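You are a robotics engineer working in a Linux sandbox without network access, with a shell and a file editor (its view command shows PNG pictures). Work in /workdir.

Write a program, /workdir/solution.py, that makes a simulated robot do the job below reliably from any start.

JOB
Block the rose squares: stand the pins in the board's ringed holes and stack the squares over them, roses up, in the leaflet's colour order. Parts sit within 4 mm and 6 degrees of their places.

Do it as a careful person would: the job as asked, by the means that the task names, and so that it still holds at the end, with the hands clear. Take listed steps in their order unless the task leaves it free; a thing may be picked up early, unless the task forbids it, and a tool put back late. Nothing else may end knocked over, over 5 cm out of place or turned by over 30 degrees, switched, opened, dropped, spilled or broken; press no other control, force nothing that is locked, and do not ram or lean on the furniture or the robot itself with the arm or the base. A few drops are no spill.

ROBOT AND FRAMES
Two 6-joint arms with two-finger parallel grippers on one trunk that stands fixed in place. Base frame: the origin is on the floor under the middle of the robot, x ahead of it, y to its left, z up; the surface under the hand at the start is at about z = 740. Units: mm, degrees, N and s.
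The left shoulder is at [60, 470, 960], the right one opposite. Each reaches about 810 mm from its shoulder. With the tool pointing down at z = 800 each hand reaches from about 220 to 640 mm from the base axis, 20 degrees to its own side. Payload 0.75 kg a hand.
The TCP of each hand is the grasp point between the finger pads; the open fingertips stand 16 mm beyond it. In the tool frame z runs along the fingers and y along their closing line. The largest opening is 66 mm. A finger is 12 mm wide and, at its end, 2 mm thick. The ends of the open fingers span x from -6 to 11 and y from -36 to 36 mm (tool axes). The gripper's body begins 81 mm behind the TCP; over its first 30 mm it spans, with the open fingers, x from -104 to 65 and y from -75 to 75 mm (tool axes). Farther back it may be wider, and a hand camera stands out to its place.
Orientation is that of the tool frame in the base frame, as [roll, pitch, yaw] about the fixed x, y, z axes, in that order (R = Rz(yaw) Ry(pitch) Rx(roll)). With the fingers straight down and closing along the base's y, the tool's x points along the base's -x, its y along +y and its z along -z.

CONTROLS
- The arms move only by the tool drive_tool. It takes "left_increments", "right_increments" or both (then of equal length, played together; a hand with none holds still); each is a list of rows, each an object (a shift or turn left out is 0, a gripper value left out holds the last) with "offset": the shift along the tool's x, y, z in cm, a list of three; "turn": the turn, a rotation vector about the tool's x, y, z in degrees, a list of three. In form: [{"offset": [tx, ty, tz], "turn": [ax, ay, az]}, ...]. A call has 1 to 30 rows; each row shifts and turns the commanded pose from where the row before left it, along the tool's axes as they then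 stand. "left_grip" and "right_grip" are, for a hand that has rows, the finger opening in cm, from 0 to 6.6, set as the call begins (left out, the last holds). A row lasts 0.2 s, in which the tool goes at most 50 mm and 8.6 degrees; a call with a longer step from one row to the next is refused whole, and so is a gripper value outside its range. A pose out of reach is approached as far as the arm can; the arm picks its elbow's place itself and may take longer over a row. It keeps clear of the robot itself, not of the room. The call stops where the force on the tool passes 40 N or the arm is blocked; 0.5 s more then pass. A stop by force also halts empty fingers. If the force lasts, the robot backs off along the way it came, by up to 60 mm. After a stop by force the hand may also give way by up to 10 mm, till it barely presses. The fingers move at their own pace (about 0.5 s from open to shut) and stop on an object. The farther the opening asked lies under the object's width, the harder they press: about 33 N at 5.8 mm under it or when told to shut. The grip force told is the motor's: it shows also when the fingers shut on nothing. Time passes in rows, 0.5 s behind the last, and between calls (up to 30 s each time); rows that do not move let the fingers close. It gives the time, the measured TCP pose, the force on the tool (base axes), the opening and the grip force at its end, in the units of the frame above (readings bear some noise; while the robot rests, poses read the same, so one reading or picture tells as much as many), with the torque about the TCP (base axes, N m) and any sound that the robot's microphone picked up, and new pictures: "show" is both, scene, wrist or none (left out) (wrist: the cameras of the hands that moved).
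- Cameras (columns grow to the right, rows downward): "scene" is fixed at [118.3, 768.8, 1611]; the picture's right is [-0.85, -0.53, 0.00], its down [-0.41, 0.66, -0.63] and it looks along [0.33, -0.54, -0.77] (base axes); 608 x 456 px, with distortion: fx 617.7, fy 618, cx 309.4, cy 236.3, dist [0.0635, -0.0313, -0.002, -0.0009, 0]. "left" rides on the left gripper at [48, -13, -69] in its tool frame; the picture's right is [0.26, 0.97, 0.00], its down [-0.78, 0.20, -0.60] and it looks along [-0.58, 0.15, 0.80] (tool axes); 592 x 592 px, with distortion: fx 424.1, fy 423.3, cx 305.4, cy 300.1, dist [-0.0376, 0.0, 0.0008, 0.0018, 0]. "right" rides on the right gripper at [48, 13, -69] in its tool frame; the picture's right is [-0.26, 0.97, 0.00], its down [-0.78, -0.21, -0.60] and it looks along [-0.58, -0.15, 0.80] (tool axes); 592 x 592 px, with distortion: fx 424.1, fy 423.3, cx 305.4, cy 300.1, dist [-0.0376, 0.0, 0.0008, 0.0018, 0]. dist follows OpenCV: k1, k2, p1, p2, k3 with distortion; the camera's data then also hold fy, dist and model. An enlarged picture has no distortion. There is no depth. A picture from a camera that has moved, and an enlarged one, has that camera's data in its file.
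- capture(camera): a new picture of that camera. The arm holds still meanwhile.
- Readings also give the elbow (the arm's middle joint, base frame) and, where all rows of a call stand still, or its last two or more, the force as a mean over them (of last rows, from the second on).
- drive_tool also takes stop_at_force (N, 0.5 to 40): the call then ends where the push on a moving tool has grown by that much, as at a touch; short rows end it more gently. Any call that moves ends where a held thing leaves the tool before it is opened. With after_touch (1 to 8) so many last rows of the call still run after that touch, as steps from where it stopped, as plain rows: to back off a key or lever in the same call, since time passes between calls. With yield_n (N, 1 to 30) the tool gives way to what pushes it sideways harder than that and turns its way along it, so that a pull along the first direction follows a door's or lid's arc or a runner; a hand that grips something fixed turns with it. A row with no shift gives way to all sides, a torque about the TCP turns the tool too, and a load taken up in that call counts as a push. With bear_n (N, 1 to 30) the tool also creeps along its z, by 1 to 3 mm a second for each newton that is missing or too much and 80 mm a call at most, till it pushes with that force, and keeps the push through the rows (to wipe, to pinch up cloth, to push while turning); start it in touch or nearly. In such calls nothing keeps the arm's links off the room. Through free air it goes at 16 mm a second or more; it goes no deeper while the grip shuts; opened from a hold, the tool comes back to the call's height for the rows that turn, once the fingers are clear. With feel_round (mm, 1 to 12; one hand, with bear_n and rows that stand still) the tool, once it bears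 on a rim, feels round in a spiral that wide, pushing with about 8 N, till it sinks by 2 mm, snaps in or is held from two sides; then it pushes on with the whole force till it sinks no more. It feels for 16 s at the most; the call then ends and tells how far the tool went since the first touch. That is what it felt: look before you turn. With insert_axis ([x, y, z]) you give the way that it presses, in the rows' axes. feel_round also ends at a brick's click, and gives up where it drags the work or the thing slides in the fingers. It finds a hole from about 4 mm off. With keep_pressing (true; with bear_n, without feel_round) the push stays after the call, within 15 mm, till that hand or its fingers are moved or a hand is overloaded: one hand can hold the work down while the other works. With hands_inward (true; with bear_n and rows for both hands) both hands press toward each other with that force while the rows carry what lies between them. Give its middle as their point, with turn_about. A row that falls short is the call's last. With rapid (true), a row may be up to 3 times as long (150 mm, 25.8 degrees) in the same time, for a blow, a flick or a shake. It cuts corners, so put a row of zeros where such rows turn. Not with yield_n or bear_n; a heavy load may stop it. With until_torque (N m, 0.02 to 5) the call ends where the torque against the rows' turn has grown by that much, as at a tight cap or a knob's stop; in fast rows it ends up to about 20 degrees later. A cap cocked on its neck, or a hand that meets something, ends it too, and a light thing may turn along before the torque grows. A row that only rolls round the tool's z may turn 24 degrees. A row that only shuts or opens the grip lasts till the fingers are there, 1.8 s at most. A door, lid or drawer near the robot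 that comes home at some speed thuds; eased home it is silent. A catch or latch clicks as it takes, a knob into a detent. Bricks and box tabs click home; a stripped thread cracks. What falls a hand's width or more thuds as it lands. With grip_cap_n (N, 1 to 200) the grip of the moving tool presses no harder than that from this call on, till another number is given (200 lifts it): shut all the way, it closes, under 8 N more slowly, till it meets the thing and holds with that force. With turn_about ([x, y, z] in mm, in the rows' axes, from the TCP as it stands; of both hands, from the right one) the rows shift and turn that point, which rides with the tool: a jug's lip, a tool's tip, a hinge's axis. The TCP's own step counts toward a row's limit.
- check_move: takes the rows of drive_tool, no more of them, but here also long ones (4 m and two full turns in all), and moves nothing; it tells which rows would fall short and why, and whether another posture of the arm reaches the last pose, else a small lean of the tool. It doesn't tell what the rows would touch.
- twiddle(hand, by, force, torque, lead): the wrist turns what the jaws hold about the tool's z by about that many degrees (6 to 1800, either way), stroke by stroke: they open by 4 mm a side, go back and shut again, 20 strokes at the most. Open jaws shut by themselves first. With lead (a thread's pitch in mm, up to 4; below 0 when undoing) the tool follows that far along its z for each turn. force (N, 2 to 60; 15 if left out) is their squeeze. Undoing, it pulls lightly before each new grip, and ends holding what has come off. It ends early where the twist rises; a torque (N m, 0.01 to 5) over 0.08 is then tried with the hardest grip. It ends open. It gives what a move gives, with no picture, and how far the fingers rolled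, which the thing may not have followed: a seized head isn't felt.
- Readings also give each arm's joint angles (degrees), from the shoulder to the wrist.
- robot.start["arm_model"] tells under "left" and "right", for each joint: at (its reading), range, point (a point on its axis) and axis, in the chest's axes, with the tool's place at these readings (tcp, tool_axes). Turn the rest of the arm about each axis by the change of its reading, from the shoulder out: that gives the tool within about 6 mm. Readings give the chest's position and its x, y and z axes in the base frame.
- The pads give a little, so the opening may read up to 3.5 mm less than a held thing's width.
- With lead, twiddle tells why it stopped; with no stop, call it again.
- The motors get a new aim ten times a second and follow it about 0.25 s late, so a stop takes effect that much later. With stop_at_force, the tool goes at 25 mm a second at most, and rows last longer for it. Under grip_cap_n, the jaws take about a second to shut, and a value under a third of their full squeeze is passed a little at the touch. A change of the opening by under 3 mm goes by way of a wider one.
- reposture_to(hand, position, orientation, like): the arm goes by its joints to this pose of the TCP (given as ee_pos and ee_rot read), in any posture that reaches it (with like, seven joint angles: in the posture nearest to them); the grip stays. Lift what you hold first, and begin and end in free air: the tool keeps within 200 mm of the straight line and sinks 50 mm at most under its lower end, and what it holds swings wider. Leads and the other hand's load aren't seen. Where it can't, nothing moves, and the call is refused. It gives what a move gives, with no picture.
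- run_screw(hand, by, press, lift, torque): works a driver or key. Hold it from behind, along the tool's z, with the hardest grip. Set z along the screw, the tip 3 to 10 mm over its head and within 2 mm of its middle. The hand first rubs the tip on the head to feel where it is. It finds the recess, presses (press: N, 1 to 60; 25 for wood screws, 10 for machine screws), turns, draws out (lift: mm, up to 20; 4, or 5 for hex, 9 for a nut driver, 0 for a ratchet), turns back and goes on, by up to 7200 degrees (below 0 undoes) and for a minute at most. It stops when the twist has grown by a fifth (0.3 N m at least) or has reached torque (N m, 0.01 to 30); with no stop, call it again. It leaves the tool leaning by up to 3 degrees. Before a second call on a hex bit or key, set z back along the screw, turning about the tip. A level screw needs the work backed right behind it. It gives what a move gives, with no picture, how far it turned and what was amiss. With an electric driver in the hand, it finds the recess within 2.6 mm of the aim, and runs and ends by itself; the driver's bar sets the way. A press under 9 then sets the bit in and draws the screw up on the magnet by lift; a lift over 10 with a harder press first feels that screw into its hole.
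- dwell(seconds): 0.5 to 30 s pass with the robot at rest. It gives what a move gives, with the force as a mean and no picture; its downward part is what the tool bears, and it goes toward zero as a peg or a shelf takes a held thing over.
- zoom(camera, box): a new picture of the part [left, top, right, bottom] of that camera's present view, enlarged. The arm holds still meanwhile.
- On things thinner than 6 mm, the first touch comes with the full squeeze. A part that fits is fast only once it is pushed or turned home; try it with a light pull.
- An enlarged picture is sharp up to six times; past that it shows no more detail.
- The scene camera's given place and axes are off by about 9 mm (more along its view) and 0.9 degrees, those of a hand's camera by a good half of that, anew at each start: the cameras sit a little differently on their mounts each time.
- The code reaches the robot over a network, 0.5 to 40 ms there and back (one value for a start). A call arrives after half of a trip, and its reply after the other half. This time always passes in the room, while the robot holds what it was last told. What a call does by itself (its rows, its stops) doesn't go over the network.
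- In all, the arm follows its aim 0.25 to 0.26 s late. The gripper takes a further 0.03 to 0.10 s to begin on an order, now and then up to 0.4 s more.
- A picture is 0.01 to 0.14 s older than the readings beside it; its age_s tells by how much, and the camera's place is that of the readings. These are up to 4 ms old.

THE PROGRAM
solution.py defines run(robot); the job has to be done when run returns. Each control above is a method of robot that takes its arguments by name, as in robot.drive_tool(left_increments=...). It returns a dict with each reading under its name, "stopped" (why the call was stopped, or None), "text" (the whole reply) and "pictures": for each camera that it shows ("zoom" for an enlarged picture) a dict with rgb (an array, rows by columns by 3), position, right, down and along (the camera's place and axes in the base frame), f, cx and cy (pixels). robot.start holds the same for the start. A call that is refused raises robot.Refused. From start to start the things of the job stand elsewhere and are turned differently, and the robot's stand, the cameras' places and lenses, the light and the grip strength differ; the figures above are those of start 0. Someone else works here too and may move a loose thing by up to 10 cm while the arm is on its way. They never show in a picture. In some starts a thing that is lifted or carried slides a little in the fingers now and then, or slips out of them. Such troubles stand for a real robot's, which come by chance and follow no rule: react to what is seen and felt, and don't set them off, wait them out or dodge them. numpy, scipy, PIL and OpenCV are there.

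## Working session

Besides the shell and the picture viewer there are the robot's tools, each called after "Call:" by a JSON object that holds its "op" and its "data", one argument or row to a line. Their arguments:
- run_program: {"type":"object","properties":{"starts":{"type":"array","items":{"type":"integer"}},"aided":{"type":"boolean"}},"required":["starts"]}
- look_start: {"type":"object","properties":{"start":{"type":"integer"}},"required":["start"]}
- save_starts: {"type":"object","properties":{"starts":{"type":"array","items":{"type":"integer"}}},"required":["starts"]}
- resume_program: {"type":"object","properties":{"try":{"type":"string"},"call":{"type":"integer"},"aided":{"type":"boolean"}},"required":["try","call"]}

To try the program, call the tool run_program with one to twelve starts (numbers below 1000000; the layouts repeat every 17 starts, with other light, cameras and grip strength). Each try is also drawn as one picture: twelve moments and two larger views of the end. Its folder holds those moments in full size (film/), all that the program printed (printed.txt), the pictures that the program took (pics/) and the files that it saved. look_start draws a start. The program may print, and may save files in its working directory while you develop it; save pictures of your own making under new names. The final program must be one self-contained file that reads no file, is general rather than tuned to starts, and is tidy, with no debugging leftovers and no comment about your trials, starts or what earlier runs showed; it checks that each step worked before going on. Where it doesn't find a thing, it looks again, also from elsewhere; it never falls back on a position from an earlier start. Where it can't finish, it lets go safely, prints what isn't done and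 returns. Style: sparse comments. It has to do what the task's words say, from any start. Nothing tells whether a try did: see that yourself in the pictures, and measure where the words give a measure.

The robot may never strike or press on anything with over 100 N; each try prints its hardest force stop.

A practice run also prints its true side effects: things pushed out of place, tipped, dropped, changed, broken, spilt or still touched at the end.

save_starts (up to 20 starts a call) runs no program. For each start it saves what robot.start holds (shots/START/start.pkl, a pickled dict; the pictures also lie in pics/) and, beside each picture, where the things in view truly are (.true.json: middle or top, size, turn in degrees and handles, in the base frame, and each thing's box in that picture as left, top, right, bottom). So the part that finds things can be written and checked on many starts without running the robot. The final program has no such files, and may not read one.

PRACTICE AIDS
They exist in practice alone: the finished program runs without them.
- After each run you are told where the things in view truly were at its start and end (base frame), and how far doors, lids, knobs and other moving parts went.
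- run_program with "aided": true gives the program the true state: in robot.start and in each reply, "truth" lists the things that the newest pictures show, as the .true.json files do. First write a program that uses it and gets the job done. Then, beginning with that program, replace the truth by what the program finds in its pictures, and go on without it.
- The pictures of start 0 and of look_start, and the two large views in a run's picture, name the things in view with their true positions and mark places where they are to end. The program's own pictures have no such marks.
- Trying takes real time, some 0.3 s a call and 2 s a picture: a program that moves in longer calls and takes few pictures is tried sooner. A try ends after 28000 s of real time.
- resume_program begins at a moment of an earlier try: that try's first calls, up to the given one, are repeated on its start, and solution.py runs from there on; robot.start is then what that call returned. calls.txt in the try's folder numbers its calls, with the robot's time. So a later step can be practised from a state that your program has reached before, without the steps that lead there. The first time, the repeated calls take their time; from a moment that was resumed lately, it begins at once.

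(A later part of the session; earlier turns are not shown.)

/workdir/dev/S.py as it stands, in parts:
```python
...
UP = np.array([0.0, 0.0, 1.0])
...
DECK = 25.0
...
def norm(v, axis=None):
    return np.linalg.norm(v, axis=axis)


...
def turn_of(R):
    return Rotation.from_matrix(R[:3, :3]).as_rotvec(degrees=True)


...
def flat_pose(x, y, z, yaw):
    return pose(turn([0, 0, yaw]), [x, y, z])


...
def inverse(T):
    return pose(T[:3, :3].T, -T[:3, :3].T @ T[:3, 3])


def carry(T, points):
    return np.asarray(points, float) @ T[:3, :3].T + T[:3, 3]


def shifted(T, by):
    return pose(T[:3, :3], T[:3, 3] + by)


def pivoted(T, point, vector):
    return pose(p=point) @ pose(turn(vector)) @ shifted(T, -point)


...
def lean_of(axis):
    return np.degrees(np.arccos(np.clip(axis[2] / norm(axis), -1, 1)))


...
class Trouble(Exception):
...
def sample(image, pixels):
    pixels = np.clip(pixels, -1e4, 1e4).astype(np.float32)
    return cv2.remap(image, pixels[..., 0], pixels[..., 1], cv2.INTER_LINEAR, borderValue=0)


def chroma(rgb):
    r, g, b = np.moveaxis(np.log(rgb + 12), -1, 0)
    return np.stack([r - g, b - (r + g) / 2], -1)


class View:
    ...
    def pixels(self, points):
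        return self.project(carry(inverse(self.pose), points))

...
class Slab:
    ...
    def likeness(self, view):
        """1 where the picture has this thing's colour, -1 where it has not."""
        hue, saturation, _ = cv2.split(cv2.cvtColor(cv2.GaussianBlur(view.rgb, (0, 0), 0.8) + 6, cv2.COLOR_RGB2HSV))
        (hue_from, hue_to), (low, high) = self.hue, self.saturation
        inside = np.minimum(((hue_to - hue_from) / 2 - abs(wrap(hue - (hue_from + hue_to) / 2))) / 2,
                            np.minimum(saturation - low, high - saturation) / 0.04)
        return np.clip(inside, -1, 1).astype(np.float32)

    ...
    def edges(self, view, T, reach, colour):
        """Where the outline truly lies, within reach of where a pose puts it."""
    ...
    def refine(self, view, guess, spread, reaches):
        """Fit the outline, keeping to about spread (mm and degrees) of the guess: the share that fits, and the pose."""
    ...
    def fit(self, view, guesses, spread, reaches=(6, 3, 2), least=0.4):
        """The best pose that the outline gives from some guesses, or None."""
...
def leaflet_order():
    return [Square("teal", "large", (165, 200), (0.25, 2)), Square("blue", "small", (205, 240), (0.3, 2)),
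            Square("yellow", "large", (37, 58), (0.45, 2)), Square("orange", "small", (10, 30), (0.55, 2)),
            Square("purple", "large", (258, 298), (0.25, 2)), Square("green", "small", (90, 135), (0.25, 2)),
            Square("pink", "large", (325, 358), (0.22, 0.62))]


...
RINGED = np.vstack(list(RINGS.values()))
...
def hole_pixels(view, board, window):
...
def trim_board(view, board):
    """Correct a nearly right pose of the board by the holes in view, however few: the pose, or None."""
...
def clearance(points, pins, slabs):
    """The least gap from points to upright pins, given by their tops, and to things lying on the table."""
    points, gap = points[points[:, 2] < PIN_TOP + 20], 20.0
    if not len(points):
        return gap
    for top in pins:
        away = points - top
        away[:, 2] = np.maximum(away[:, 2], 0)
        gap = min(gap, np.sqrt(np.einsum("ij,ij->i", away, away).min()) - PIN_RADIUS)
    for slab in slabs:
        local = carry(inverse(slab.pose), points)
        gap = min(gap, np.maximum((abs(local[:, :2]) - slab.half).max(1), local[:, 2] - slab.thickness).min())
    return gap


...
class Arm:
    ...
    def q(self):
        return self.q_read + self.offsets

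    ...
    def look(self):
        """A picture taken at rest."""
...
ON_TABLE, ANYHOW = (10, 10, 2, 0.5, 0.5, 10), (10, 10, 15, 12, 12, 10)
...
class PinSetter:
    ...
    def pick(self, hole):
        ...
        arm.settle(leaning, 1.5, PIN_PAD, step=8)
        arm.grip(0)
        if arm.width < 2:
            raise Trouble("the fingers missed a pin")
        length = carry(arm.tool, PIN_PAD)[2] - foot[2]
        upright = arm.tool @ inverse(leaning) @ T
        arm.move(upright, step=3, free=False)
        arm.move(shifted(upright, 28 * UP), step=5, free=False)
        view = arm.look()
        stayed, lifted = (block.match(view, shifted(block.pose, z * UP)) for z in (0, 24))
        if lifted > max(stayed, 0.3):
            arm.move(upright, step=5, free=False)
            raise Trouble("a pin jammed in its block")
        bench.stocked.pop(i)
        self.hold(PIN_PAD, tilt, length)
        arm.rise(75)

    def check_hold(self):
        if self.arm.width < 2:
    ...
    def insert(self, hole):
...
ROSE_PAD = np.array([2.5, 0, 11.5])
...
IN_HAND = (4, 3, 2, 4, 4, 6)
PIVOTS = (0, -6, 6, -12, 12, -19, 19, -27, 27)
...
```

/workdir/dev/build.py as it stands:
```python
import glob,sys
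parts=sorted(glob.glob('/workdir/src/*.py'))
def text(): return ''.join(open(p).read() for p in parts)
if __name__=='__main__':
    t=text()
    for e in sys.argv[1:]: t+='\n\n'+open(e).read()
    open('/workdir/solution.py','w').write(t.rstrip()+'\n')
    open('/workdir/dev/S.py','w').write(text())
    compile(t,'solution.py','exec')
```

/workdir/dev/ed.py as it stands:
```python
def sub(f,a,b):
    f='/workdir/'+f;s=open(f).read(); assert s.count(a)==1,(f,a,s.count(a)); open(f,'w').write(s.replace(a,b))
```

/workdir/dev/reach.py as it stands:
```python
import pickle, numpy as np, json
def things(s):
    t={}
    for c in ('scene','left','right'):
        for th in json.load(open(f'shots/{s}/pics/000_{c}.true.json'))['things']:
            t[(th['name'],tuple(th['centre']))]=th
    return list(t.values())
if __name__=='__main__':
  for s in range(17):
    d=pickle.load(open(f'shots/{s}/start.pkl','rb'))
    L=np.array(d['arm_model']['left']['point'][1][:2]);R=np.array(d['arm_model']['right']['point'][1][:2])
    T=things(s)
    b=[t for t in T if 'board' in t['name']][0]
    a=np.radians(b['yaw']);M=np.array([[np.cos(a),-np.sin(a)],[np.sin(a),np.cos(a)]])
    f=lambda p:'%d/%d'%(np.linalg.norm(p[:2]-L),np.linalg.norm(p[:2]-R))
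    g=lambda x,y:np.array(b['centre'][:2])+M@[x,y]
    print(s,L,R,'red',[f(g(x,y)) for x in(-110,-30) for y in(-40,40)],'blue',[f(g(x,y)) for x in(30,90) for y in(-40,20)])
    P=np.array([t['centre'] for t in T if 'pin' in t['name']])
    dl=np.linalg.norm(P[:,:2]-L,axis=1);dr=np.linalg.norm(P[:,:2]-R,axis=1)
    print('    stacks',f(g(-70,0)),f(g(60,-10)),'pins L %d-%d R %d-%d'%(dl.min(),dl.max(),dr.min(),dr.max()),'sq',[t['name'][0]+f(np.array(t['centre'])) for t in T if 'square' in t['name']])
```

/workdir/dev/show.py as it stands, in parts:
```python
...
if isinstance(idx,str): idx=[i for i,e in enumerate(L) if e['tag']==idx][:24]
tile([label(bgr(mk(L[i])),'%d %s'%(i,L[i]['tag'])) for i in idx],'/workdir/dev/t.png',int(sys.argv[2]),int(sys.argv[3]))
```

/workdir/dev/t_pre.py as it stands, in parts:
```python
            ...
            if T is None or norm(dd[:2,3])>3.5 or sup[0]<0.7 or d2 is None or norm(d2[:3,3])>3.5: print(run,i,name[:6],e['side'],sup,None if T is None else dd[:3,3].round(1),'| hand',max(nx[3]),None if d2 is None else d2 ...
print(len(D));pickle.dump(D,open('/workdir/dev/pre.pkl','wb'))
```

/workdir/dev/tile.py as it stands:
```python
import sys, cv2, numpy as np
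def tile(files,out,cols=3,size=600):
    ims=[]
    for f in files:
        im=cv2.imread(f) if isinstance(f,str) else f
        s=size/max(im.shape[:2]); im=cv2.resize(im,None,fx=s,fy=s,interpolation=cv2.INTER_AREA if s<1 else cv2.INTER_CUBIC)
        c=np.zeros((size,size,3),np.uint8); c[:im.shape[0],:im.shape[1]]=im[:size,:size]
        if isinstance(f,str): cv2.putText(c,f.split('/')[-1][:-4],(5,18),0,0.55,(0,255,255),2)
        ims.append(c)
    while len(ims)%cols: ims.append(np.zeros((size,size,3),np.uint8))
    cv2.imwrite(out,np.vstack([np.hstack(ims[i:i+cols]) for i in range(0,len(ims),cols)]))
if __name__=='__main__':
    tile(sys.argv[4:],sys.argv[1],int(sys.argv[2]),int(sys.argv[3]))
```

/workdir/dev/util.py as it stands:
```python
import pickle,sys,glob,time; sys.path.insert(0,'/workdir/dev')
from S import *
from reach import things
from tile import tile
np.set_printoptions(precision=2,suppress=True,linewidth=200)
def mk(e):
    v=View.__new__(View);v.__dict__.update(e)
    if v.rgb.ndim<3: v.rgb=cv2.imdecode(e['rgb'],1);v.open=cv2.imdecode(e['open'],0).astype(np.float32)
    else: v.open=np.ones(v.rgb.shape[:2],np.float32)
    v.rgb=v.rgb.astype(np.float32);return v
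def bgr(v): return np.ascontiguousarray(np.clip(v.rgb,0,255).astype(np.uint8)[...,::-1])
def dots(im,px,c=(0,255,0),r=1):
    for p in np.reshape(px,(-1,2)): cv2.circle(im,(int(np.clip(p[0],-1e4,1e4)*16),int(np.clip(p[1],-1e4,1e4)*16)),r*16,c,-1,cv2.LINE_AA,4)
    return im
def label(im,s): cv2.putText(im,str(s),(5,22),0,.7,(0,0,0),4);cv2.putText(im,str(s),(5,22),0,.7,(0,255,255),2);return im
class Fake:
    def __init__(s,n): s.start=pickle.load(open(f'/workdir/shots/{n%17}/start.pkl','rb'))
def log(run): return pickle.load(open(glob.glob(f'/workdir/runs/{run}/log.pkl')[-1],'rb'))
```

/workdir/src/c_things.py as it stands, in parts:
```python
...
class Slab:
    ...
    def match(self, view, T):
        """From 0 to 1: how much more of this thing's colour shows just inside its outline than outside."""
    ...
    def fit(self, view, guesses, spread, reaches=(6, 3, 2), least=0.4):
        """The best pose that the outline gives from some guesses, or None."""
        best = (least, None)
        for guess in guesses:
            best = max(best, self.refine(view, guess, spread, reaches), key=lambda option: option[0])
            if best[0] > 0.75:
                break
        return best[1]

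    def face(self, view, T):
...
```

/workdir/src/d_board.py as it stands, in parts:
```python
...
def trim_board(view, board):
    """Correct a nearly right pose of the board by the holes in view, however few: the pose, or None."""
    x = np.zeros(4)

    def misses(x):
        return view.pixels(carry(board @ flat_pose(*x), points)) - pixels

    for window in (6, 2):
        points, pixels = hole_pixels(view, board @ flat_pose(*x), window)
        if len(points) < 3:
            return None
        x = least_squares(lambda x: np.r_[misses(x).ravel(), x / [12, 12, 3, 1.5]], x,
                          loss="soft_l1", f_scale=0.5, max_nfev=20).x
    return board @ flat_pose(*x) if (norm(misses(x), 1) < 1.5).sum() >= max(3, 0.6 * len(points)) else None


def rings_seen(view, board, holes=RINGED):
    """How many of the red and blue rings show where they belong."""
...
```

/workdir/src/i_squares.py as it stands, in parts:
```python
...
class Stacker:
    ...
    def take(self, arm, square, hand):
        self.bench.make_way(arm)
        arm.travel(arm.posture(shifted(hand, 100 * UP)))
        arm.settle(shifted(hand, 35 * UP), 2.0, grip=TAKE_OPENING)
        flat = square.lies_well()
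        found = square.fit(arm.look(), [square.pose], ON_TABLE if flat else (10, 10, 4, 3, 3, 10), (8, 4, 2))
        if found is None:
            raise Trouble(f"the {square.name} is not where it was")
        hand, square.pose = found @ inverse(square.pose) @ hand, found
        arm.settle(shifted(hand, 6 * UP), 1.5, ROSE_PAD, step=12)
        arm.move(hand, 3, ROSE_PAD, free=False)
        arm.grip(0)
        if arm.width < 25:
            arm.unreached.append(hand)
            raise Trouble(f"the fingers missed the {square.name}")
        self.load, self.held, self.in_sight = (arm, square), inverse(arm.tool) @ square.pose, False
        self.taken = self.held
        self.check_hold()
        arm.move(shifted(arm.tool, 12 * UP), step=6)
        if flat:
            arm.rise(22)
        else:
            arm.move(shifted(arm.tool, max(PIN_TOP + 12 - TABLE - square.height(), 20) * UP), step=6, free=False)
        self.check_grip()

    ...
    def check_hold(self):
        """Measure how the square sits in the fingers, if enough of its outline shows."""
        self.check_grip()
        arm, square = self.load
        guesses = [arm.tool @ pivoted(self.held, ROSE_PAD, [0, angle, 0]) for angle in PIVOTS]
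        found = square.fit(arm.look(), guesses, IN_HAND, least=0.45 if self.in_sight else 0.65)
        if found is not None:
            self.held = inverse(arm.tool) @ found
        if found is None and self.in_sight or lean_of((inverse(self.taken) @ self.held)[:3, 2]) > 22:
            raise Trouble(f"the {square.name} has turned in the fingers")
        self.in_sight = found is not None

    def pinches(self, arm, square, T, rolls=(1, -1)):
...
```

```bash
cd /workdir && cat > dev/t_pre2.py <<'E'
from util import *
Q={s.name:s for s in leaflet_order()}
D=pickle.load(open('/workdir/dev/pre.pkl','rb'))
ims=[]
for run,i,e,name,g,T,sup,nx in D:
    if (run,i) in [('035_start36',152),('036_start53',149),('036_start47',145),('035_start38',171)]:
        v=mk(e);q=Q[name];im=bgr(v)
        dots(im,v.pixels(carry(g,q.points+q.thickness*UP)),(255,0,0))
        for reaches in [(8,),(8,4),(8,4,2),(4,2),(5,3,2),(3,2)]:
            s,U=q.refine(v,g,ON_TABLE,reaches);print(run,reaches,round(s,2),None if U is None else (inverse(g)@U)[:3,3])
        inside = v.pixels(carry(g, q.points - 6 * q.normals + q.thickness * UP))[None]
        own=sample(q.likeness(v)*v.open,inside)>0;colour=np.median(chroma(sample(v.rgb,inside))[own],0)
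        p,n,pl,seen=q.edges(v,g,8,colour);dots(im,v.pixels(pl),(0,255,0),2);print(len(p),seen)
        ims.append(label(im,run))
        print([ (t['centre'],t['yaw'],t['tilt']) for t in e['truth'] if name[:4] in t['name']],[ (t['centre'],t['yaw'],t['tilt']) for t in nx['truth'] if name[:4] in t['name']],T[:3,3],e['tool'][:3,3],nx['tool'][:3,3])
tile(ims,'/workdir/dev/t.png',2,700)
E
cd dev && python3 t_pre2.py
```

```text
035_start36 (8,) 0.52 [ -0.   -11.24  -3.94]
035_start36 (8, 4) 0.46 [ 0.05 -9.7  -3.94]
035_start36 (8, 4, 2) 0.48 [ 0.03 -9.7  -3.88]
035_start36 (4, 2) 0.65 [ 0.05  2.05 -3.91]
035_start36 (5, 3, 2) 0.48 [ 0.04 -9.63 -3.87]
035_start36 (3, 2) 0.0 [-1.39  0.   -0.01]
64 103
[] [] [ 353.57 -157.81  736.18] [ 346.73 -147.04  794.96] [ 352.92 -156.66  761.73]
035_start38 (8,) 0.85 [-0.21  0.31  0.77]
035_start38 (8, 4) 0.84 [-0.68  0.19  0.85]
035_start38 (8, 4, 2) 0.81 [-0.87  0.15  0.79]
035_start38 (4, 2) 0.82 [-0.99  0.1   0.85]
035_start38 (5, 3, 2) 0.81 [-1.    0.12  0.84]
035_start38 (3, 2) 0.81 [-0.98  0.1   0.84]
90 94
[] [] [609.46 -32.73 739.38] [607.18 -36.7  794.97] [607.55 -34.48 766.46]
036_start47 (8,) 0.89 [-0.34  0.76  1.44]
036_start47 (8, 4) 0.92 [-0.31  0.71  1.32]
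036_start47 (8, 4, 2) 0.92 [-0.29  0.65  1.23]
036_start47 (4, 2) 0.91 [-0.29  0.65  1.22]
036_start47 (5, 3, 2) 0.91 [-0.29  0.65  1.23]
036_start47 (3, 2) 0.92 [-0.28  0.62  1.21]
111 114
[] [] [ 657.85 -170.59  739.17] [ 654.59 -172.42  794.75] [ 659.39 -170.79  770.  ]
036_start53 (8,) 0.57 [-0.28 -9.72 -4.15]
036_start53 (8, 4) 0.43 [-0.28 -8.59 -4.21]
036_start53 (8, 4, 2) 0.44 [-0.28 -8.4  -4.09]
036_start53 (4, 2) 0.0 [-1.95 -3.06  0.01]
036_start53 (5, 3, 2) 0.44 [-0.28 -8.4  -4.09]
036_start53 (3, 2) 0.0 [-2.   -2.78  0.16]
57 98
[] [] [ 353.29 -156.55  735.68] [ 347.82 -145.13  792.56] [ 351.58 -154.32  760.27]
```

View /workdir/dev/t.png

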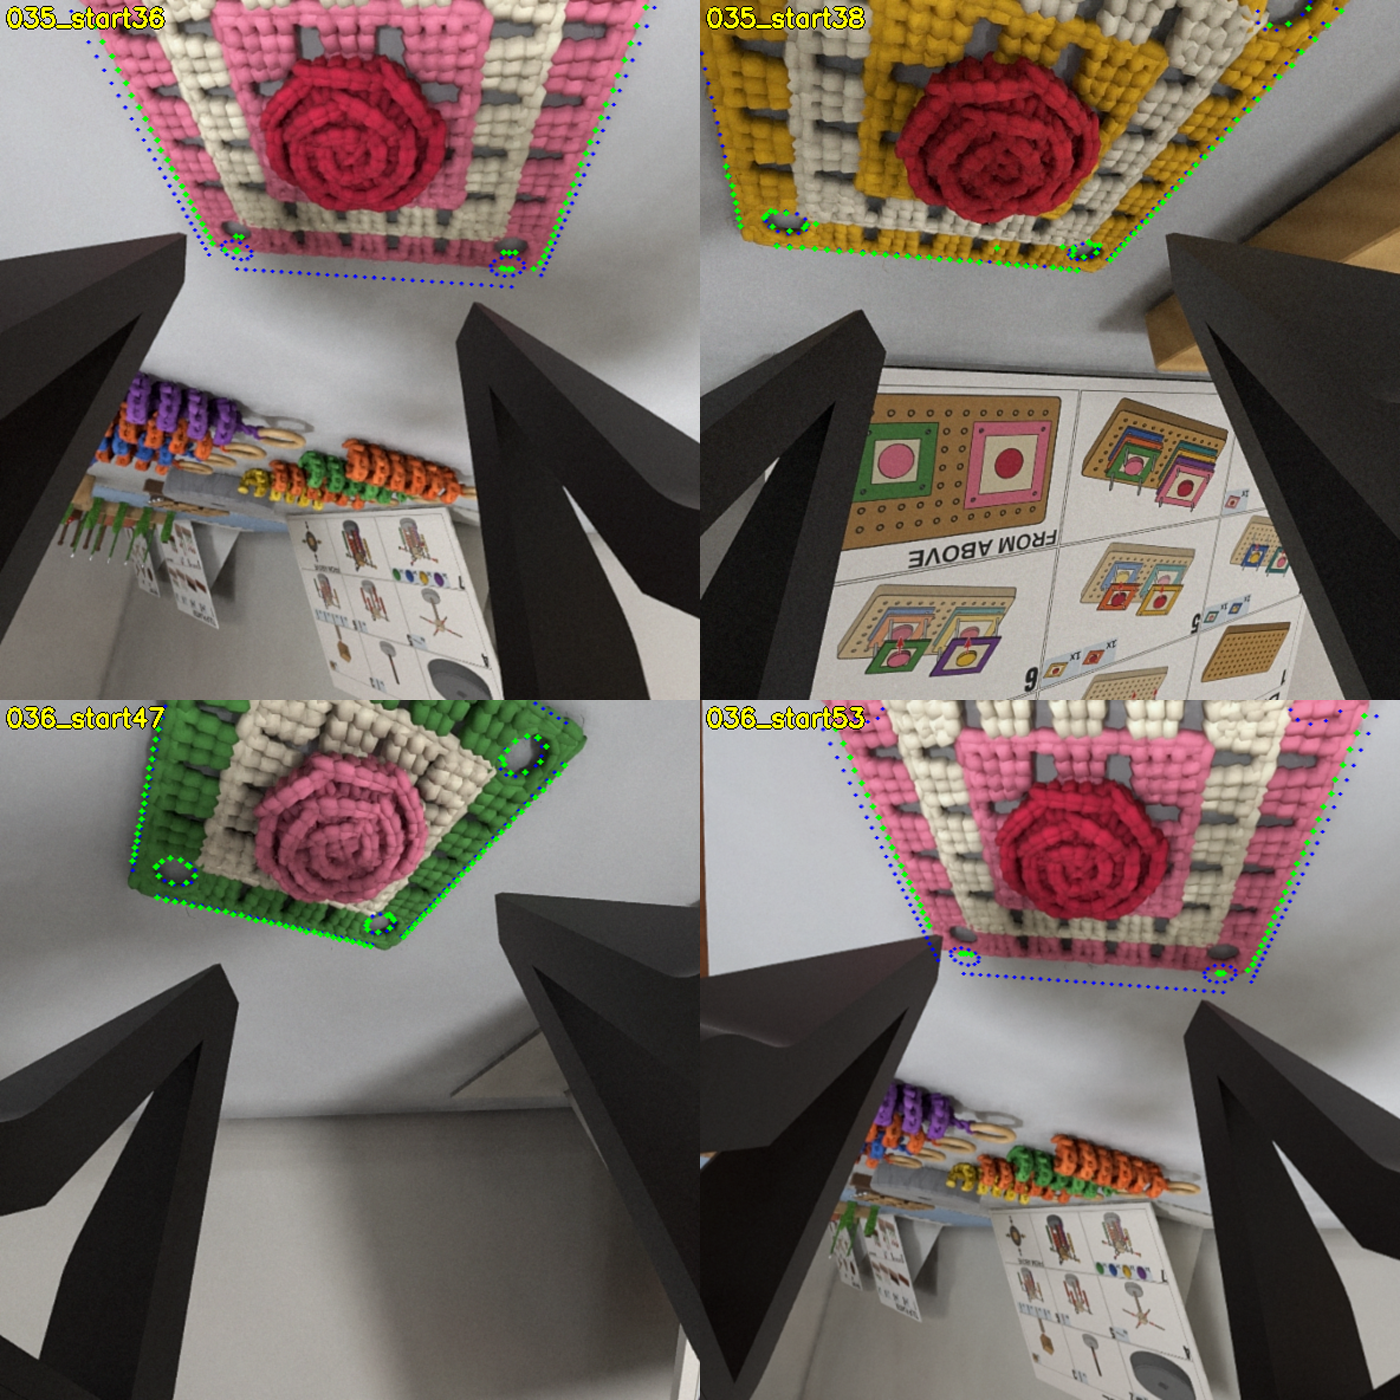

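```bash
cd /workdir && cat > dev/t_mv.py <<'E'
from util import *
for run,idx in eval(sys.argv[1]):
    M=pickle.load(open(f'/workdir/runs/{run}/moves.pkl','rb'));L=log(run)
    for m in M:
        if m['log'] in idx: print(run,m['log'],m['side'],m['T'][:3,3].round(),'e',m['e'].round(1),'F',np.round(m['F']),m['w'],m['k'],m['q'].round(1))
    for i in idx: print(i,L[i-1]['tool'][:3,3],L[i-1]['call'],[(f[1][:3,3].round(1),None if f[2] is None else f[2][:3,3].round(1),max(f[3])) for f in L[i-1].get('fits',[])])
E
cd dev && python3 t_mv.py "[('036_start47',[146,147,148,149]),('035_start38',[172,173,174])]"
```

```text
036_start47 146 right [ 655. -172.  767.] e [-0.7 -0.2 -2. ] F [ 0.  0. -2.] (55.9, 55.9) {} [25.7 63.3 46.8  2.8 40.2 -5. ]
036_start47 146 right [ 655. -172.  761.] e [2.3 0.5 2.5] F [11.  6. -1.] (55.9, 55.9) {'free': False} [25.7 64.  45.8  2.6 39.9 -5. ]
036_start47 147 right [ 659. -171.  782.] e [-1.5 -0.1 -3.7] F [-12.  -7.  -1.] (36.5, 36.5) {} [25.7 63.1 44.5  2.8 42.6 -5.2]
036_start47 147 right [ 658. -171.  800.] e [ 1.6  0.4 -1.1] F [ 4.  3. -2.] (36.5, 36.5) {'loose': True} [25.7 61.3 44.   2.6 44.5 -5.1]
036_start47 147 right [321. -50. 799.] e [ 3.5  1.1 -0.7] F [ 5.  7. -3.] (36.5, 36.5) {} [ 56.7  29.6 107.9   1.6  11.7  -1.9]
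036_start47 148 right [321. -50. 781.] e [-0.2 -1.3 -1.5] F [-2. -6. -3.] (36.5, 36.5) {} [ 57.1  32.  108.4  -1.    9.4   1. ]
036_start47 148 right [321. -50. 769.] e [ 0.  -0.2 -0.4] F [ 2.  6. -2.] (36.5, 36.5) {'free': False} [ 57.1  33.7 108.1  -0.4   8.    0.3]
036_start47 148 right [321. -49. 798.] e [-0.1  1.2  1.5] F [ 1.  4. -1.] (56.2, 56.2) {'loose': True} [ 57.1  29.3 108.2   0.4  11.7  -0.3]
036_start47 148 right [321. -48. 897.] e [-1.1  0.9  0.9] F [-4. -5. -4.] (56.2, 56.2) {'loose': True} [ 57.2  17.5 104.4   0.5  27.2  -0.6]
146 [ 654.59 -172.42  794.75] 720 [(array([ 658.6, -170.5,  737.9]), array([ 657.9, -170.6,  739.2]), 0.92)]
147 [ 659.39 -170.79  770.  ] 725 [(array([ 657.9, -170.6,  739.2]), None, 0.46)]
148 [324.64 -48.52 798.38] 730 [(array([323.5, -48.7, 767.9]), None, 0.5)]
149 [298.52 -30.1  875.99] 739 [(array([320., -50., 740.]), array([324. , -47.3, 737.5]), 0.99), (array([322.5, -47.5, 740. ]), array([324. , -47.2, 737.6]), 0.99)]
035_start38 172 right [606. -36. 767.] e [ 0.2  0.1 -3.3] F [24. 17. -5.] (55.7, 55.7) {} [ 36.4  65.1  45.6  10.1  35.1 -16.6]
035_start38 172 right [606. -36. 767.] e [-0.3  0.4 -0.9] F [ 5.  2. -2.] (55.7, 55.7) {} [ 36.5  64.9  45.5   9.9  35.7 -16.3]
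035_start38 172 right [606. -36. 761.] e [0.6 0.8 2.8] F [-12.  -7.   1.] (55.7, 55.7) {'free': False} [ 36.5  65.2  45.6   9.9  34.9 -16.2]
035_start38 173 right [608. -34. 778.] e [-1.1  0.4 -2.6] F [-0.  0. -2.] (36.3, 36.3) {} [ 36.5  64.1  45.1   9.9  36.7 -16.2]
035_start38 173 right [606. -34. 798.] e [-0.2 -0.6 -1.9] F [ 6.  4. -2.] (36.3, 36.3) {'loose': True} [ 36.5  61.8  45.7   9.5  38.4 -15.9]
035_start38 173 right [418. -22. 796.] e [ 1.8 -0.3  2.4] F [ 4.  4. -4.] (36.3, 36.3) {} [50.8 37.3 95.1  1.5 12.3 -1.9]
035_start38 174 right [417. -23. 775.] e [-1.  -1.  -0.1] F [-0. -0. -0.] (36.3, 36.3) {} [51.1 40.1 94.8  1.1 11.2 -3. ]
035_start38 174 right [417. -23. 763.] e [ 0.2 -0.3  1.6] F [-1. -2. -1.] (36.3, 36.3) {'free': False} [51.1 41.6 94.7 -0.5  9.5 -1.6]
035_start38 174 right [417. -23. 795.] e [0.7 0.1 0.5] F [ 1.  1. -2.] (56.2, 56.2) {'loose': True} [51.1 37.6 95.  -0.1 12.9 -1.8]
035_start38 174 right [417. -23. 897.] e [-0.5 -0.6 -0.1] F [-4. -6. -4.] (56.2, 56.2) {'loose': True} [51.2 26.3 92.1 -0.5 26.9 -1. ]
172 [607.18 -36.7  794.97] 743 [(array([610.5, -32.7, 738.5]), array([609.5, -32.7, 739.4]), 0.81)]
173 [607.55 -34.48 766.46] 749 [(array([609.5, -32.7, 739.4]), None, 0.35)]
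174 [419.5  -22.22 798.24] 754 [(array([421.7, -20.2, 771.7]), array([422.4, -18.7, 773.1]), 0.67)]
```

```bash
cd /workdir && cat > dev/t_pre3.py <<'E'
from util import *
Q={s.name:s for s in leaflet_order()}
D=pickle.load(open('/workdir/dev/pre.pkl','rb'))
def best(q,v,gs,spread,reaches):
    b=(0,None,-1)
    for k,g in enumerate(gs):
        s,T=q.refine(v,g,spread,reaches)
        if s>b[0]: b=(s,T,k)
        if b[0]>.75: break
    return b
t=time.time()
for run,i,e,name,g,T,sup,nx in D:
    v=mk(e);q=Q[name]
    if sup[0]<.76:
        s,U,k=best(q,v,[shifted(g,z*UP) for z in (0,-4,4)],ON_TABLE,(8,4,2))
        print(run,i,name,sup,round(s,2),k,None if U is None else (inverse(g)@U)[:3,3].round(1))
for d in sorted(glob.glob('/workdir/runs/03[56]_start*')):
    run=d.split('/')[-1]
    try: L=log(run)
    except Exception: continue
    for i,e in enumerate(L):
        if e['width']>45 or e['width']<25: continue
        for name,g,T,sup in e.get('fits',[]):
            if name not in Q or max(sup)>.75: continue
            v=mk(e);q=Q[name];h=inverse(e['tool'])@g;t=time.time()
            s,U,k=best(q,v,[shifted(e['tool']@pivoted(h,ROSE_PAD,[0,a,0]),z*UP) for a in PIVOTS for z in (0,5,-5)],IN_HAND,(6,3,2))
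            print('HAND',run,i,name,max(sup),round(s,2),k,None if U is None else ((inverse(g)@U)[:3,3].round(1),turn_of(inverse(g)@U).round()),None if T is None else (inverse(g)@T)[:3,3].round(1),round(time.time()-t,1))
E
cd dev && python3 t_pre3.py
```

```text
035_start35 87 teal square [0.2] 0.2 0 [-1.4  4.6  0.5]
035_start36 152 pink square [0.48] 0.94 1 [ 0.   3.5 -4.2]
035_start46 90 blue square [0.0] 0 -1 None
036_start39 143 green square [0.0] 0 -1 None
036_start47 111 yellow square [0.0] 0 -1 None
036_start48 140 green square [0.0] 0 -1 None
036_start52 120 purple square [0.18] 0.17 2 [ 2.2 -5.7  4. ]
036_start53 149 pink square [0.44] 0.95 1 [-0.2  4.6 -4.5]
HAND 035_start36 153 pink square 0.47 0.51 19 (array([-2.9,  2.9,  5.6]), array([18., -9., 10.])) None 0.4
HAND 035_start36 154 pink square 0.7 0.68 6 (array([3.3, 2.1, 0.2]), array([ 4., -2.,  2.])) [3.5 2.1 0.1] 0.4
HAND 035_start36 155 pink square 0.37 0.55 5 (array([ 1.8, -2.7, -3.4]), array([-5.,  1., -1.])) None 0.4
HAND 035_start38 172 yellow square 0.35 0.72 1 (array([ 1.2, -0.3,  3.6]), array([1., 1., 1.])) None 0.4
HAND 035_start38 173 yellow square 0.67 0.76 1 (array([0.7, 0.3, 3.8]), array([-0.,  1.,  1.])) [1.  1.3 1.4] 0.0
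HAND 035_start40 84 teal square 0.72 0.72 0 (array([-0. , -0.5,  0.3]), array([-0., -0.,  0.])) [-0.  -0.5  0.3] 0.4
HAND 035_start40 96 blue square 0.75 0.75 3 (array([-0.3, -2.8,  0.7]), array([-0.,  0., -1.])) [-0.3 -2.7  0.7] 0.1
HAND 035_start40 97 blue square 0.73 0.73 0 (array([0.1, 0.3, 0. ]), array([ 0., -0.,  0.])) [0.1 0.3 0. ] 0.4
HAND 035_start40 98 blue square 0.73 0.73 0 (array([ 0.1,  0.1, -0. ]), array([-0., -0., -0.])) [ 0.1  0.1 -0. ] 0.4
HAND 035_start40 99 blue square 0.69 0.71 0 (array([ 0.2,  0.1, -0.2]), array([0., 0., 0.])) [ 0.2  0.2 -0.1] 0.4
HAND 035_start40 105 pink square 0.62 0.62 0 (array([ 1.5, -0.2,  1.1]), array([-0., -0.,  0.])) None 0.4
HAND 035_start40 106 pink square 0.59 0.58 0 (array([ 1. , -0. ,  0.9]), array([-0.,  0.,  0.])) None 0.4
HAND 035_start40 118 yellow square 0.65 0.81 2 (array([ 0.6,  0.5, -5.9]), array([ 1., -1.,  2.])) [ 1.9  1.2 -0.7] 0.0
HAND 035_start40 119 yellow square 0.66 0.81 5 (array([-2. , -1.1, -4.9]), array([-2.,  5.,  0.])) [-0.1 -0.4 -0.4] 0.1
HAND 035_start40 120 yellow square 0.65 0.77 5 (array([-2. , -0.8, -4.1]), array([-0.,  4., -0.])) [-0.5 -0.5 -0.1] 0.1
HAND 035_start40 126 orange square 0.71 0.71 0 (array([-0.3,  0.2,  0.3]), array([-0.,  0., -0.])) [-0.3  0.2  0.3] 0.4
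HAND 035_start40 127 orange square 0.71 0.71 0 (array([-0.3, -0.5, -0.2]), array([ 0., -0., -2.])) [-0.3 -0.4 -0.3] 0.4
HAND 035_start40 128 orange square 0.69 0.69 0 (array([ 0. , -0. ,  0.3]), array([0., 0., 0.])) [ 0.  -0.   0.3] 0.4
HAND 035_start40 129 orange square 0.71 0.7 6 (array([-0.2, -0.9,  0.4]), array([-1.,  1.,  0.])) [-0.2 -0.9  0.4] 0.4
HAND 035_start40 150 green square 0.68 0.68 0 (array([-0.2, -2.2,  0.7]), array([ 1., -0.,  0.])) [-0.2 -2.2  0.7] 0.4
HAND 035_start40 151 green square 0.65 0.65 0 (array([-0.1, -0.4,  0.1]), array([-0.,  0.,  0.])) [-0.1 -0.4  0.1] 0.4
HAND 035_start40 152 green square 0.66 0.66 0 (array([-0. , -0.3, -0.1]), array([-0.,  0., -0.])) [-0.  -0.3 -0.1] 0.4
HAND 035_start40 153 green square 0.66 0.66 0 (array([-0.2, -0.3, -0.1]), array([-0.,  0., -0.])) [-0.2 -0.3 -0.1] 0.4
HAND 035_start45 107 yellow square 0.75 0.8 1 (array([-1.6, -1.4,  2.5]), array([ 2.,  1., -0.])) [-1.5 -1.6  0.8] 0.0
HAND 035_start46 119 yellow square 0.75 0.76 0 (array([ 0.2,  0.5, -0.2]), array([0., 0., 0.])) [ 0.2  0.5 -0.2] 0.0
HAND 036_start38 117 yellow square 0.73 0.73 0 (array([-0.3, -0.1,  0. ]), array([0., 0., 0.])) [-0.3 -0.1  0. ] 0.5
HAND 036_start39 111 yellow square 0.0 0 -1 None None 0.5
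HAND 036_start47 146 green square 0.46 0.86 4 (array([ 2.8, -5.3,  6.5]), array([ 0., -1.,  0.])) None 0.1
HAND 036_start47 147 green square 0.5 0.89 4 (array([ 2.8, -5.2,  5.8]), array([-0., -2.,  0.])) None 0.1
HAND 036_start48 108 yellow square 0.75 0.77 0 (array([2.4, 0.4, 0.8]), array([-0., -0., -0.])) [2.4 0.4 0.8] 0.0
HAND 036_start49 97 blue square 0.75 0.75 0 (array([ 0.3, -0.2,  0.2]), array([-0., -0., -0.])) [ 0.3 -0.2  0.2] 0.0
HAND 036_start49 98 blue square 0.74 0.75 0 (array([ 0. , -0. , -0.2]), array([-0., -0.,  0.])) [ 0.  -0.  -0.2] 0.0
HAND 036_start49 129 orange square 0.74 0.73 6 (array([ 0.3, -0.7,  0.7]), array([1., 1., 0.])) [ 0.3 -0.7  0.6] 0.4
HAND 036_start49 130 orange square 0.74 0.73 6 (array([ 0.1, -0.1,  0.3]), array([ 0., -0., -0.])) [ 0.1 -0.1  0.3] 0.4
HAND 036_start49 131 orange square 0.72 0.73 6 (array([-0.3, -0.2,  0.4]), array([-0.,  0., -0.])) [-0.4 -0.2  0.4] 0.4
HAND 036_start49 132 orange square 0.71 0.71 0 (array([ 0.4, -0.6, -0.1]), array([-0., -1., -0.])) [ 0.4 -0.6 -0.1] 0.4
HAND 036_start53 150 pink square 0.48 0.51 8 (array([-0.9,  0.4, -3.6]), array([ 1., -0., -0.])) None 0.5
HAND 036_start53 151 pink square 0.5 0.5 6 (array([2.8, 2.2, 0. ]), array([ 4., -2.,  3.])) None 0.6
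HAND 036_start53 152 pink square 0.5 0.48 6 (array([2.9, 1.4, 0. ]), array([ 4., -2.,  4.])) None 0.6
HAND 036_start53 153 pink square 0.6 0.6 3 (array([ 3.2,  0.6, -0.2]), array([-3.,  0.,  3.])) None 0.6
HAND 036_start53 154 pink square 0.53 0.52 0 (array([3.1, 0.8, 0.1]), array([-1., -0.,  3.])) None 0.5
HAND 036_start53 155 pink square 0.54 0.55 0 (array([3.3, 0.9, 0.1]), array([-1., -0.,  3.])) None 0.6
HAND 036_start53 156 pink square 0.48 0.47 2 (array([-0.8,  0.3, -4.8]), array([ 2., -0.,  1.])) None 0.5
HAND 036_start53 157 pink square 0.49 0.49 6 (array([3.3, 2.2, 0.1]), array([ 7., -3.,  3.])) None 0.5
HAND 036_start54 119 yellow square 0.72 0.77 7 (array([0.9, 0.4, 3.8]), array([2., 2., 0.])) [ 0.9 -0.6  0.2] 0.1
HAND 036_start54 120 yellow square 0.75 0.75 0 (array([-0.2, -0.3,  0. ]), array([0., 0., 0.])) [-0.2 -0.3  0. ] 0.0
HAND 036_start54 121 yellow square 0.7 0.72 0 (array([-0. , -0. ,  0.1]), array([-0.,  0., -0.])) [-0.  -0.1  0.1] 0.4
HAND 036_start54 122 yellow square 0.72 0.72 0 (array([-0.1, -0.2,  0.2]), array([0., 0., 0.])) [-0.1 -0.2  0.2] 0.4
HAND 036_start54 128 orange square 0.73 0.75 3 (array([ 0.1,  0.5, -0.1]), array([ 1., -1., -0.])) [ 0.2  0.5 -0.2] 0.5
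```

```bash
cd /workdir && cat > dev/t_pre4.py <<'E'
from util import *
Q={s.name:s for s in leaflet_order()}
ims=[]
for run,i in [('035_start40',117),('035_start40',118),('035_start40',119),('036_start54',119)]:
    e=log(run)[i];v=mk(e);name,g,T,sup=e['fits'][0];q=Q[name];h=inverse(e['tool'])@g
    U=q.fit(v,[shifted(e['tool']@pivoted(h,ROSE_PAD,[0,a,0]),z*UP) for a in PIVOTS for z in (0,5,-5)],IN_HAND)
    im=bgr(v);dots(im,v.pixels(carry(T,q.points+3*UP)),(255,0,0));dots(im,v.pixels(carry(U,q.points+3*UP)),(0,255,0));ims.append(label(im,(run,i)))
    print(g[:3,3],T[:3,3],U[:3,3],sup,e['width'],e['tool'][:3,3],[(t['centre'],t['foot_top_z']) for t in e['truth'] if 'yellow' in t['name']])
tile(ims,'/workdir/dev/t.png',2,700)
E
cd dev && python3 t_pre4.py; python3 t_mv.py "[('035_start40',[118,119])]"
```

```text
[ 422.06 -113.06  739.54] [ 422.52 -113.85  740.04] [ 422.53 -113.85  740.05] [0.79] 36.3 [ 419.52 -110.8   764.63] []
[626.09 174.03 859.1 ] [624.79 175.86 858.44] [625.56 174.61 853.19] [0.36, 0.3, 0.65, 0.31, 0.51, 0.0, 0.45, 0.11, 0.0] 36.0 [622.98 176.99 883.97] []
[626.7  172.28 832.36] [627.14 172.22 832.06] [628.55 170.35 827.62] [0.66, 0.4, 0.42, 0.32, 0.4, 0.36, 0.0, 0.38, 0.0] 36.0 [620.38 175.72 857.21] []
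[370.8  -71.69 738.57] [371.85 -72.01 738.81] [371.57 -71.05 742.32] [0.7, 0.72, 0.42, 0.33, 0.0, 0.26, 0.0, 0.18, 0.0] 36.5 [370.39 -71.33 762.47] []
035_start40 118 left [ 420. -111.  777.] e [-0.2  0.9 -3.1] F [-5. 10. -2.] (36.3, 36.3) {} [58.9 64.6 42.4 -3.3 43.4  6.4]
035_start40 118 left [ 419. -110.  796.] e [-0.5 -0.1  2.3] F [-10.  15.  -1.] (36.3, 36.3) {'loose': True} [58.9 62.  42.8 -3.3 45.4  6.5]
035_start40 118 left [ 419. -110.  874.] e [0.3 0.1 3.5] F [-11.  16.  -2.] (36.3, 36.3) {'loose': True} [59.  56.6 38.2 -3.2 55.2  6.2]
035_start40 118 left [624. 175. 881.] e [-1.2  1.8  2.3] F [-10.   4.  -2.] (36.3, 36.0) {} [ 23.1  44.9  59.4  18.4  50.1 -37.7]
035_start40 119 left [620. 176. 868.] e [ 0.3  0.  -1.9] F [ 9. -2. -1.] (36.0, 36.0) {} [ 22.7  41.   75.   33.9  29.9 -58.2]
035_start40 119 left [620. 176. 868.] e [ 0.2 -0.5 -0.3] F [ 9. -3. -1.] (36.0, 36.0) {} [ 22.8  40.7  75.2  33.9  29.6 -58.1]
035_start40 119 left [620. 176. 856.] e [-0.3  0.4  0.6] F [-9.  4. -3.] (36.0, 36.0) {'free': False} [ 22.8  41.7  75.4  34.5  28.9 -58.7]
118 [ 419.52 -110.8   764.63] 624 [(array([ 422.1, -113.1,  739.5]), array([ 422.5, -113.8,  740. ]), 0.79)]
119 [622.98 176.99 883.97] 630 [(array([626.1, 174. , 859.1]), array([624.8, 175.9, 858.4]), 0.65)]
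```

View /workdir/dev/t.png

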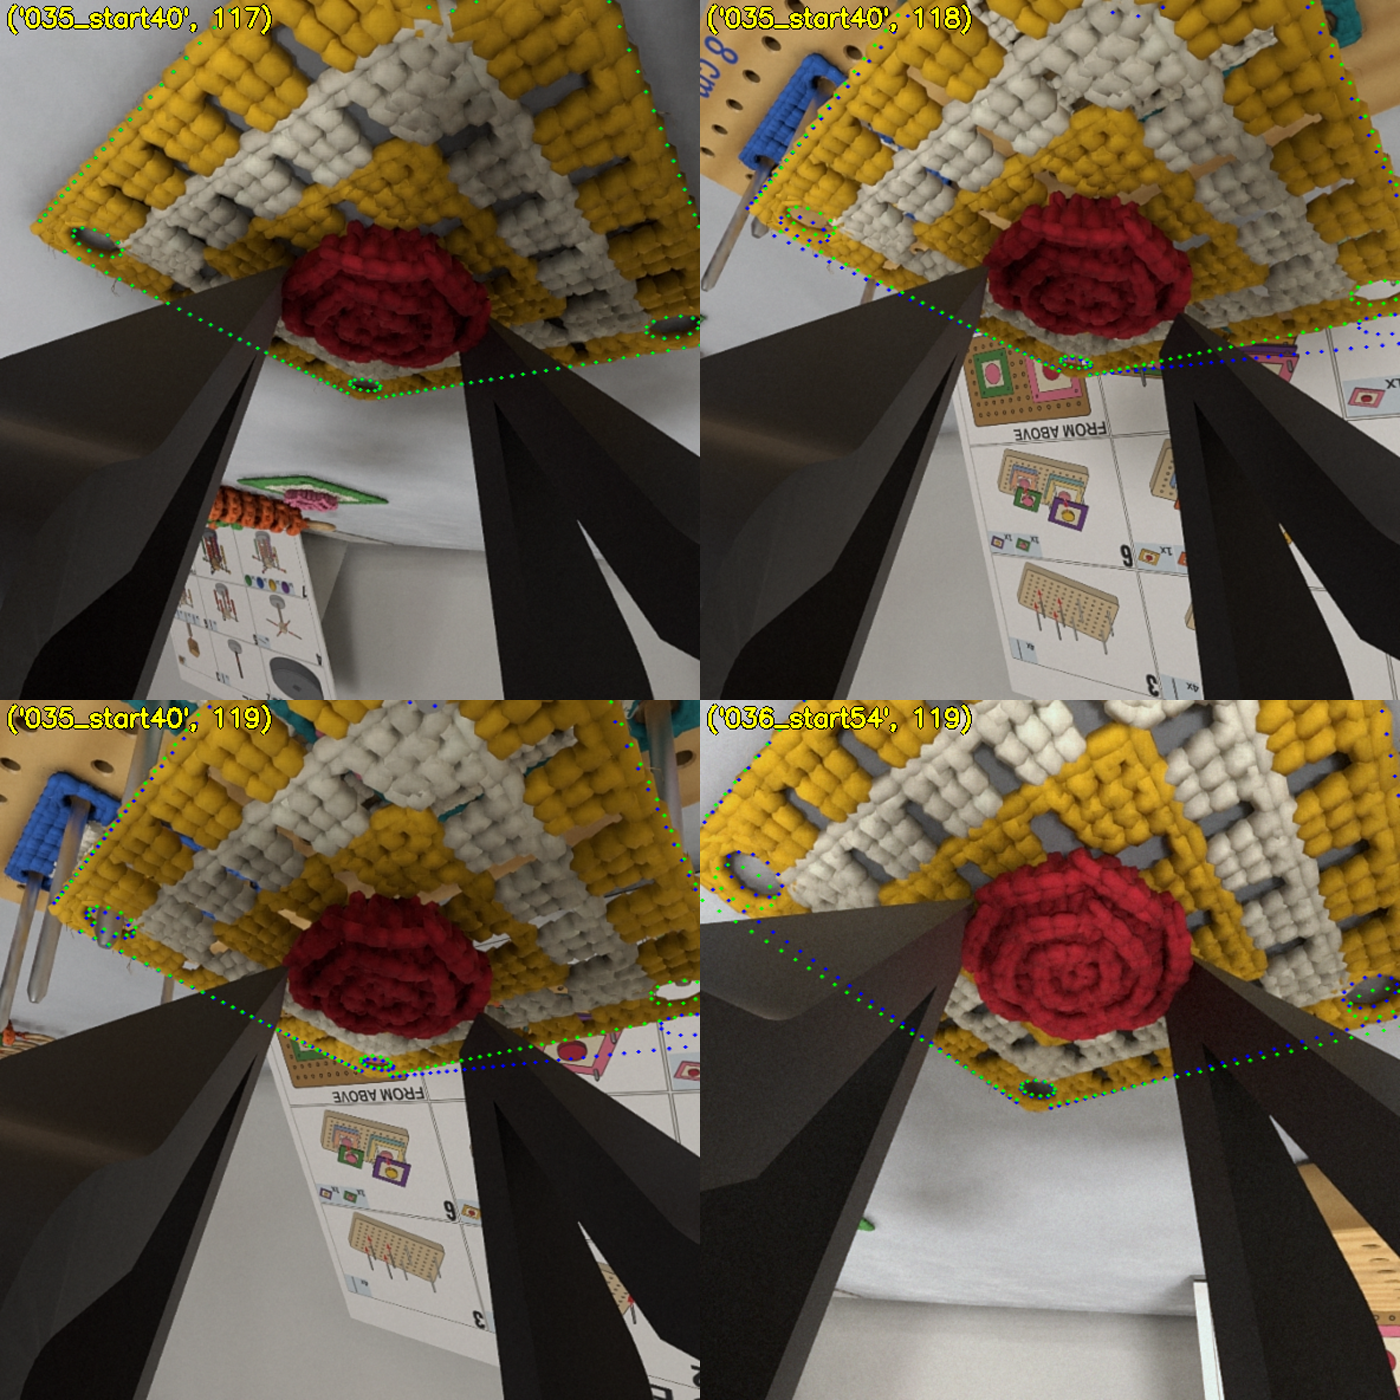

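```bash
cd /workdir && cat > /tmp/e1.py <<'E'
import sys; sys.path.insert(0,'/workdir/dev')
from ed import sub
sub('src/c_things.py','''        """The best pose that the outline gives from some guesses, or None."""
        best = (least, None)
        for guess in guesses:
            best = max(best, self.refine(view, guess, spread, reaches), key=lambda option: option[0])
            if best[0] > 0.75:
                break
        return best[1]
''','''        """The pose that the outline gives from some guesses, or None. A later guess has to do clearly better."""
        best = None
        for guess in guesses:
            score, T = self.refine(view, guess, spread, reaches)
            if score > least:
                best, least = T, score + 0.08
            if score > 0.75:
                break
        return best
''')
sub('src/i_squares.py','''        found = square.fit(arm.look(), [square.pose], ON_TABLE if flat else (10, 10, 4, 3, 3, 10), (8, 4, 2))
''','''        guesses = [shifted(square.pose, z * UP) for z in (0, -4, 4)]
        found = square.fit(arm.look(), guesses, ON_TABLE if flat else (10, 10, 4, 3, 3, 10), (8, 4, 2), 0.5)
''')
sub('src/i_squares.py','''        guesses = [arm.tool @ pivoted(self.held, ROSE_PAD, [0, angle, 0]) for angle in PIVOTS]
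        found = square.fit(arm.look(), guesses, IN_HAND, least=0.45 if self.in_sight else 0.65)
        if found is not None:
            self.held = inverse(arm.tool) @ found
        if found is None and self.in_sight or lean_of((inverse(self.taken) @ self.held)[:3, 2]) > 22:
            raise Trouble(f"the {square.name} has turned in the fingers")
        self.in_sight = found is not None
''','''        view = arm.look()
        guesses = [shifted(arm.tool @ pivoted(self.held, ROSE_PAD, [0, angle, 0]), z * UP)
                   for z in (0, -5, 5) for angle in PIVOTS]
        found = square.fit(view, guesses, IN_HAND, least=0.45 if self.in_sight else 0.65)
        if found is not None:
            self.held, self.in_sight = inverse(arm.tool) @ found, True
        lost = found is None and self.in_sight and square.match(view, guesses[0]) < 0.75
        if lost or lean_of((inverse(self.taken) @ self.held)[:3, 2]) > 22:
            raise Trouble(f"the {square.name} has turned in the fingers")
''')
E
python3 /tmp/e1.py && python3 dev/build.py && cat > dev/t_few.py <<'E'
from util import *
import collections
C=collections.Counter()
def trim(view, board):
    x = np.zeros(4)
    def misses(x): return view.pixels(carry(board @ flat_pose(*x), points)) - pixels
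    for window in (6, 2):
        points, pixels = hole_pixels(view, board @ flat_pose(*x), window)
        if len(points) < 1: return 0,None,None
        x = least_squares(lambda x: np.r_[misses(x).ravel(), x / [12, 12, 3, 1.5]], x, loss="soft_l1", f_scale=0.5, max_nfev=20).x
    return len(points),x,norm(misses(x),1)
for d in sorted(glob.glob('/workdir/runs/03[56]_start*')):
    run=d.split('/')[-1]
    try: L=log(run)
    except Exception: continue
    for i,e in enumerate(L):
        if e['tag']!='pin' or e['tip'] is None or e['width']>10: continue
        v=mk(e);tip=carry(e['tool'],e['tip']);h=carry(inverse(e['board']),tip)
        if h[2]>DECK+60 or norm(RINGED[:,:2]-h[:2],1).min()>8: continue
        ok=trim_board(v,e['board']) is not None;C[ok,h[2]<DECK+15]+=1
        if not ok and h[2]<DECK+15:
            n,x,m=trim(v,e['board']);print(run,i,h.round(),n,x,m)
print(C)
E
cd dev && time python3 t_few.py
```

```text
035_start34 24 [-110.   41.   31.] 2 [-0.09  0.16  0.03 -0.14] [0.03 0.03]
036_start51 25 [-111.   40.   28.] 1 [ 1.06  1.31 -0.   -0.06] [0.]
036_start51 28 [-110.   41.   31.] 1 [ 1.08  1.47 -0.   -0.06] [0.]
036_start51 32 [-111.   40.   31.] 1 [ 0.98  0.46 -0.03 -0.03] [0.]
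036_start51 35 [-110.   40.   30.] 1 [ 0.93  0.35 -0.03 -0.03] [0.]
Counter({(True, np.False_): 375, (True, np.True_): 194, (False, np.False_): 27, (False, np.True_): 5})
real	1m29.493s
user	1m31.193s
sys	0m5.086s
```

```bash
cd /workdir && cat > /tmp/e2.py <<'E'
import sys; sys.path.insert(0,'/workdir/dev')
from ed import sub
sub('src/d_board.py','''        if len(points) < 3:
            return None
        x = least_squares''','''        if not len(points):
            return None
        x = least_squares''')
sub('src/d_board.py','''    return board @ flat_pose(*x) if (norm(misses(x), 1) < 1.5).sum() >= max(3, 0.6 * len(points)) else None
''','''    needed = max(3 if norm(x[:2]) > 3 else 1, 0.6 * len(points))
    return board @ flat_pose(*x) if (norm(misses(x), 1) < 1.5).sum() >= needed else None
''')
E
python3 /tmp/e2.py && python3 dev/build.py && cat > dev/t_few2.py <<'E'
from util import *
L=log('036_start51')
for i in range(22,37):
    e=L[i];v=mk(e);B=trim_board(v,e['board']);hole=np.array([[-110,40,DECK]])
    print(i,e['width'],None if B is None else (B-e['board'])[:3,3],rings_seen(v,e['board'],hole),None if B is None else rings_seen(v,B,hole),None if e['tip'] is None else carry(inverse(e['board']),carry(e['tool'],e['tip'])))
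E
cd dev && python3 t_few2.py; cat ../runs/036_start51/printed.txt | head -5
```

```text
22 3.8 [1.44 1.11 0.06] 0 0 None
23 3.8 None 0 None [-109.16   39.63   71.88]
24 3.8 None 0 None [-110.56   41.06   55.92]
25 3.8 [-1.1  -1.28 -0.  ] 1 1 [-111.1    39.5    28.04]
26 3.8 None 0 None [-111.68   40.08   69.39]
27 3.8 None 0 None [-108.77   39.94   54.34]
28 3.8 [-1.13 -1.44 -0.  ] 0 1 [-110.11   40.71   30.84]
29 66.0 [ 0.12 -0.63  0.34] 1 1 [112.7  131.19 148.08]
30 3.8 None 0 None [-109.54   38.52   70.55]
31 3.8 None 0 None [-111.82   39.69   56.65]
32 3.8 [-0.99 -0.43 -0.03] 1 1 [-110.67   39.63   31.15]
33 3.8 None 0 None [-109.97   38.88   72.42]
34 3.8 None 0 None [-109.67   39.36   58.69]
35 3.8 [-0.94 -0.32 -0.03] 1 1 [-110.36   39.83   30.04]
36 19.8 None 0 None [-109.47   39.59   40.78]
[T the ringed hole is not where it was 29 130] 2 1 1 1 1 1 1 2 te; >r blue bl; >r yellow ye; or; pu; >r green gr; pi; Done: the pins stand in the ringed holes and the squares are stacked over them.
170 1048
```

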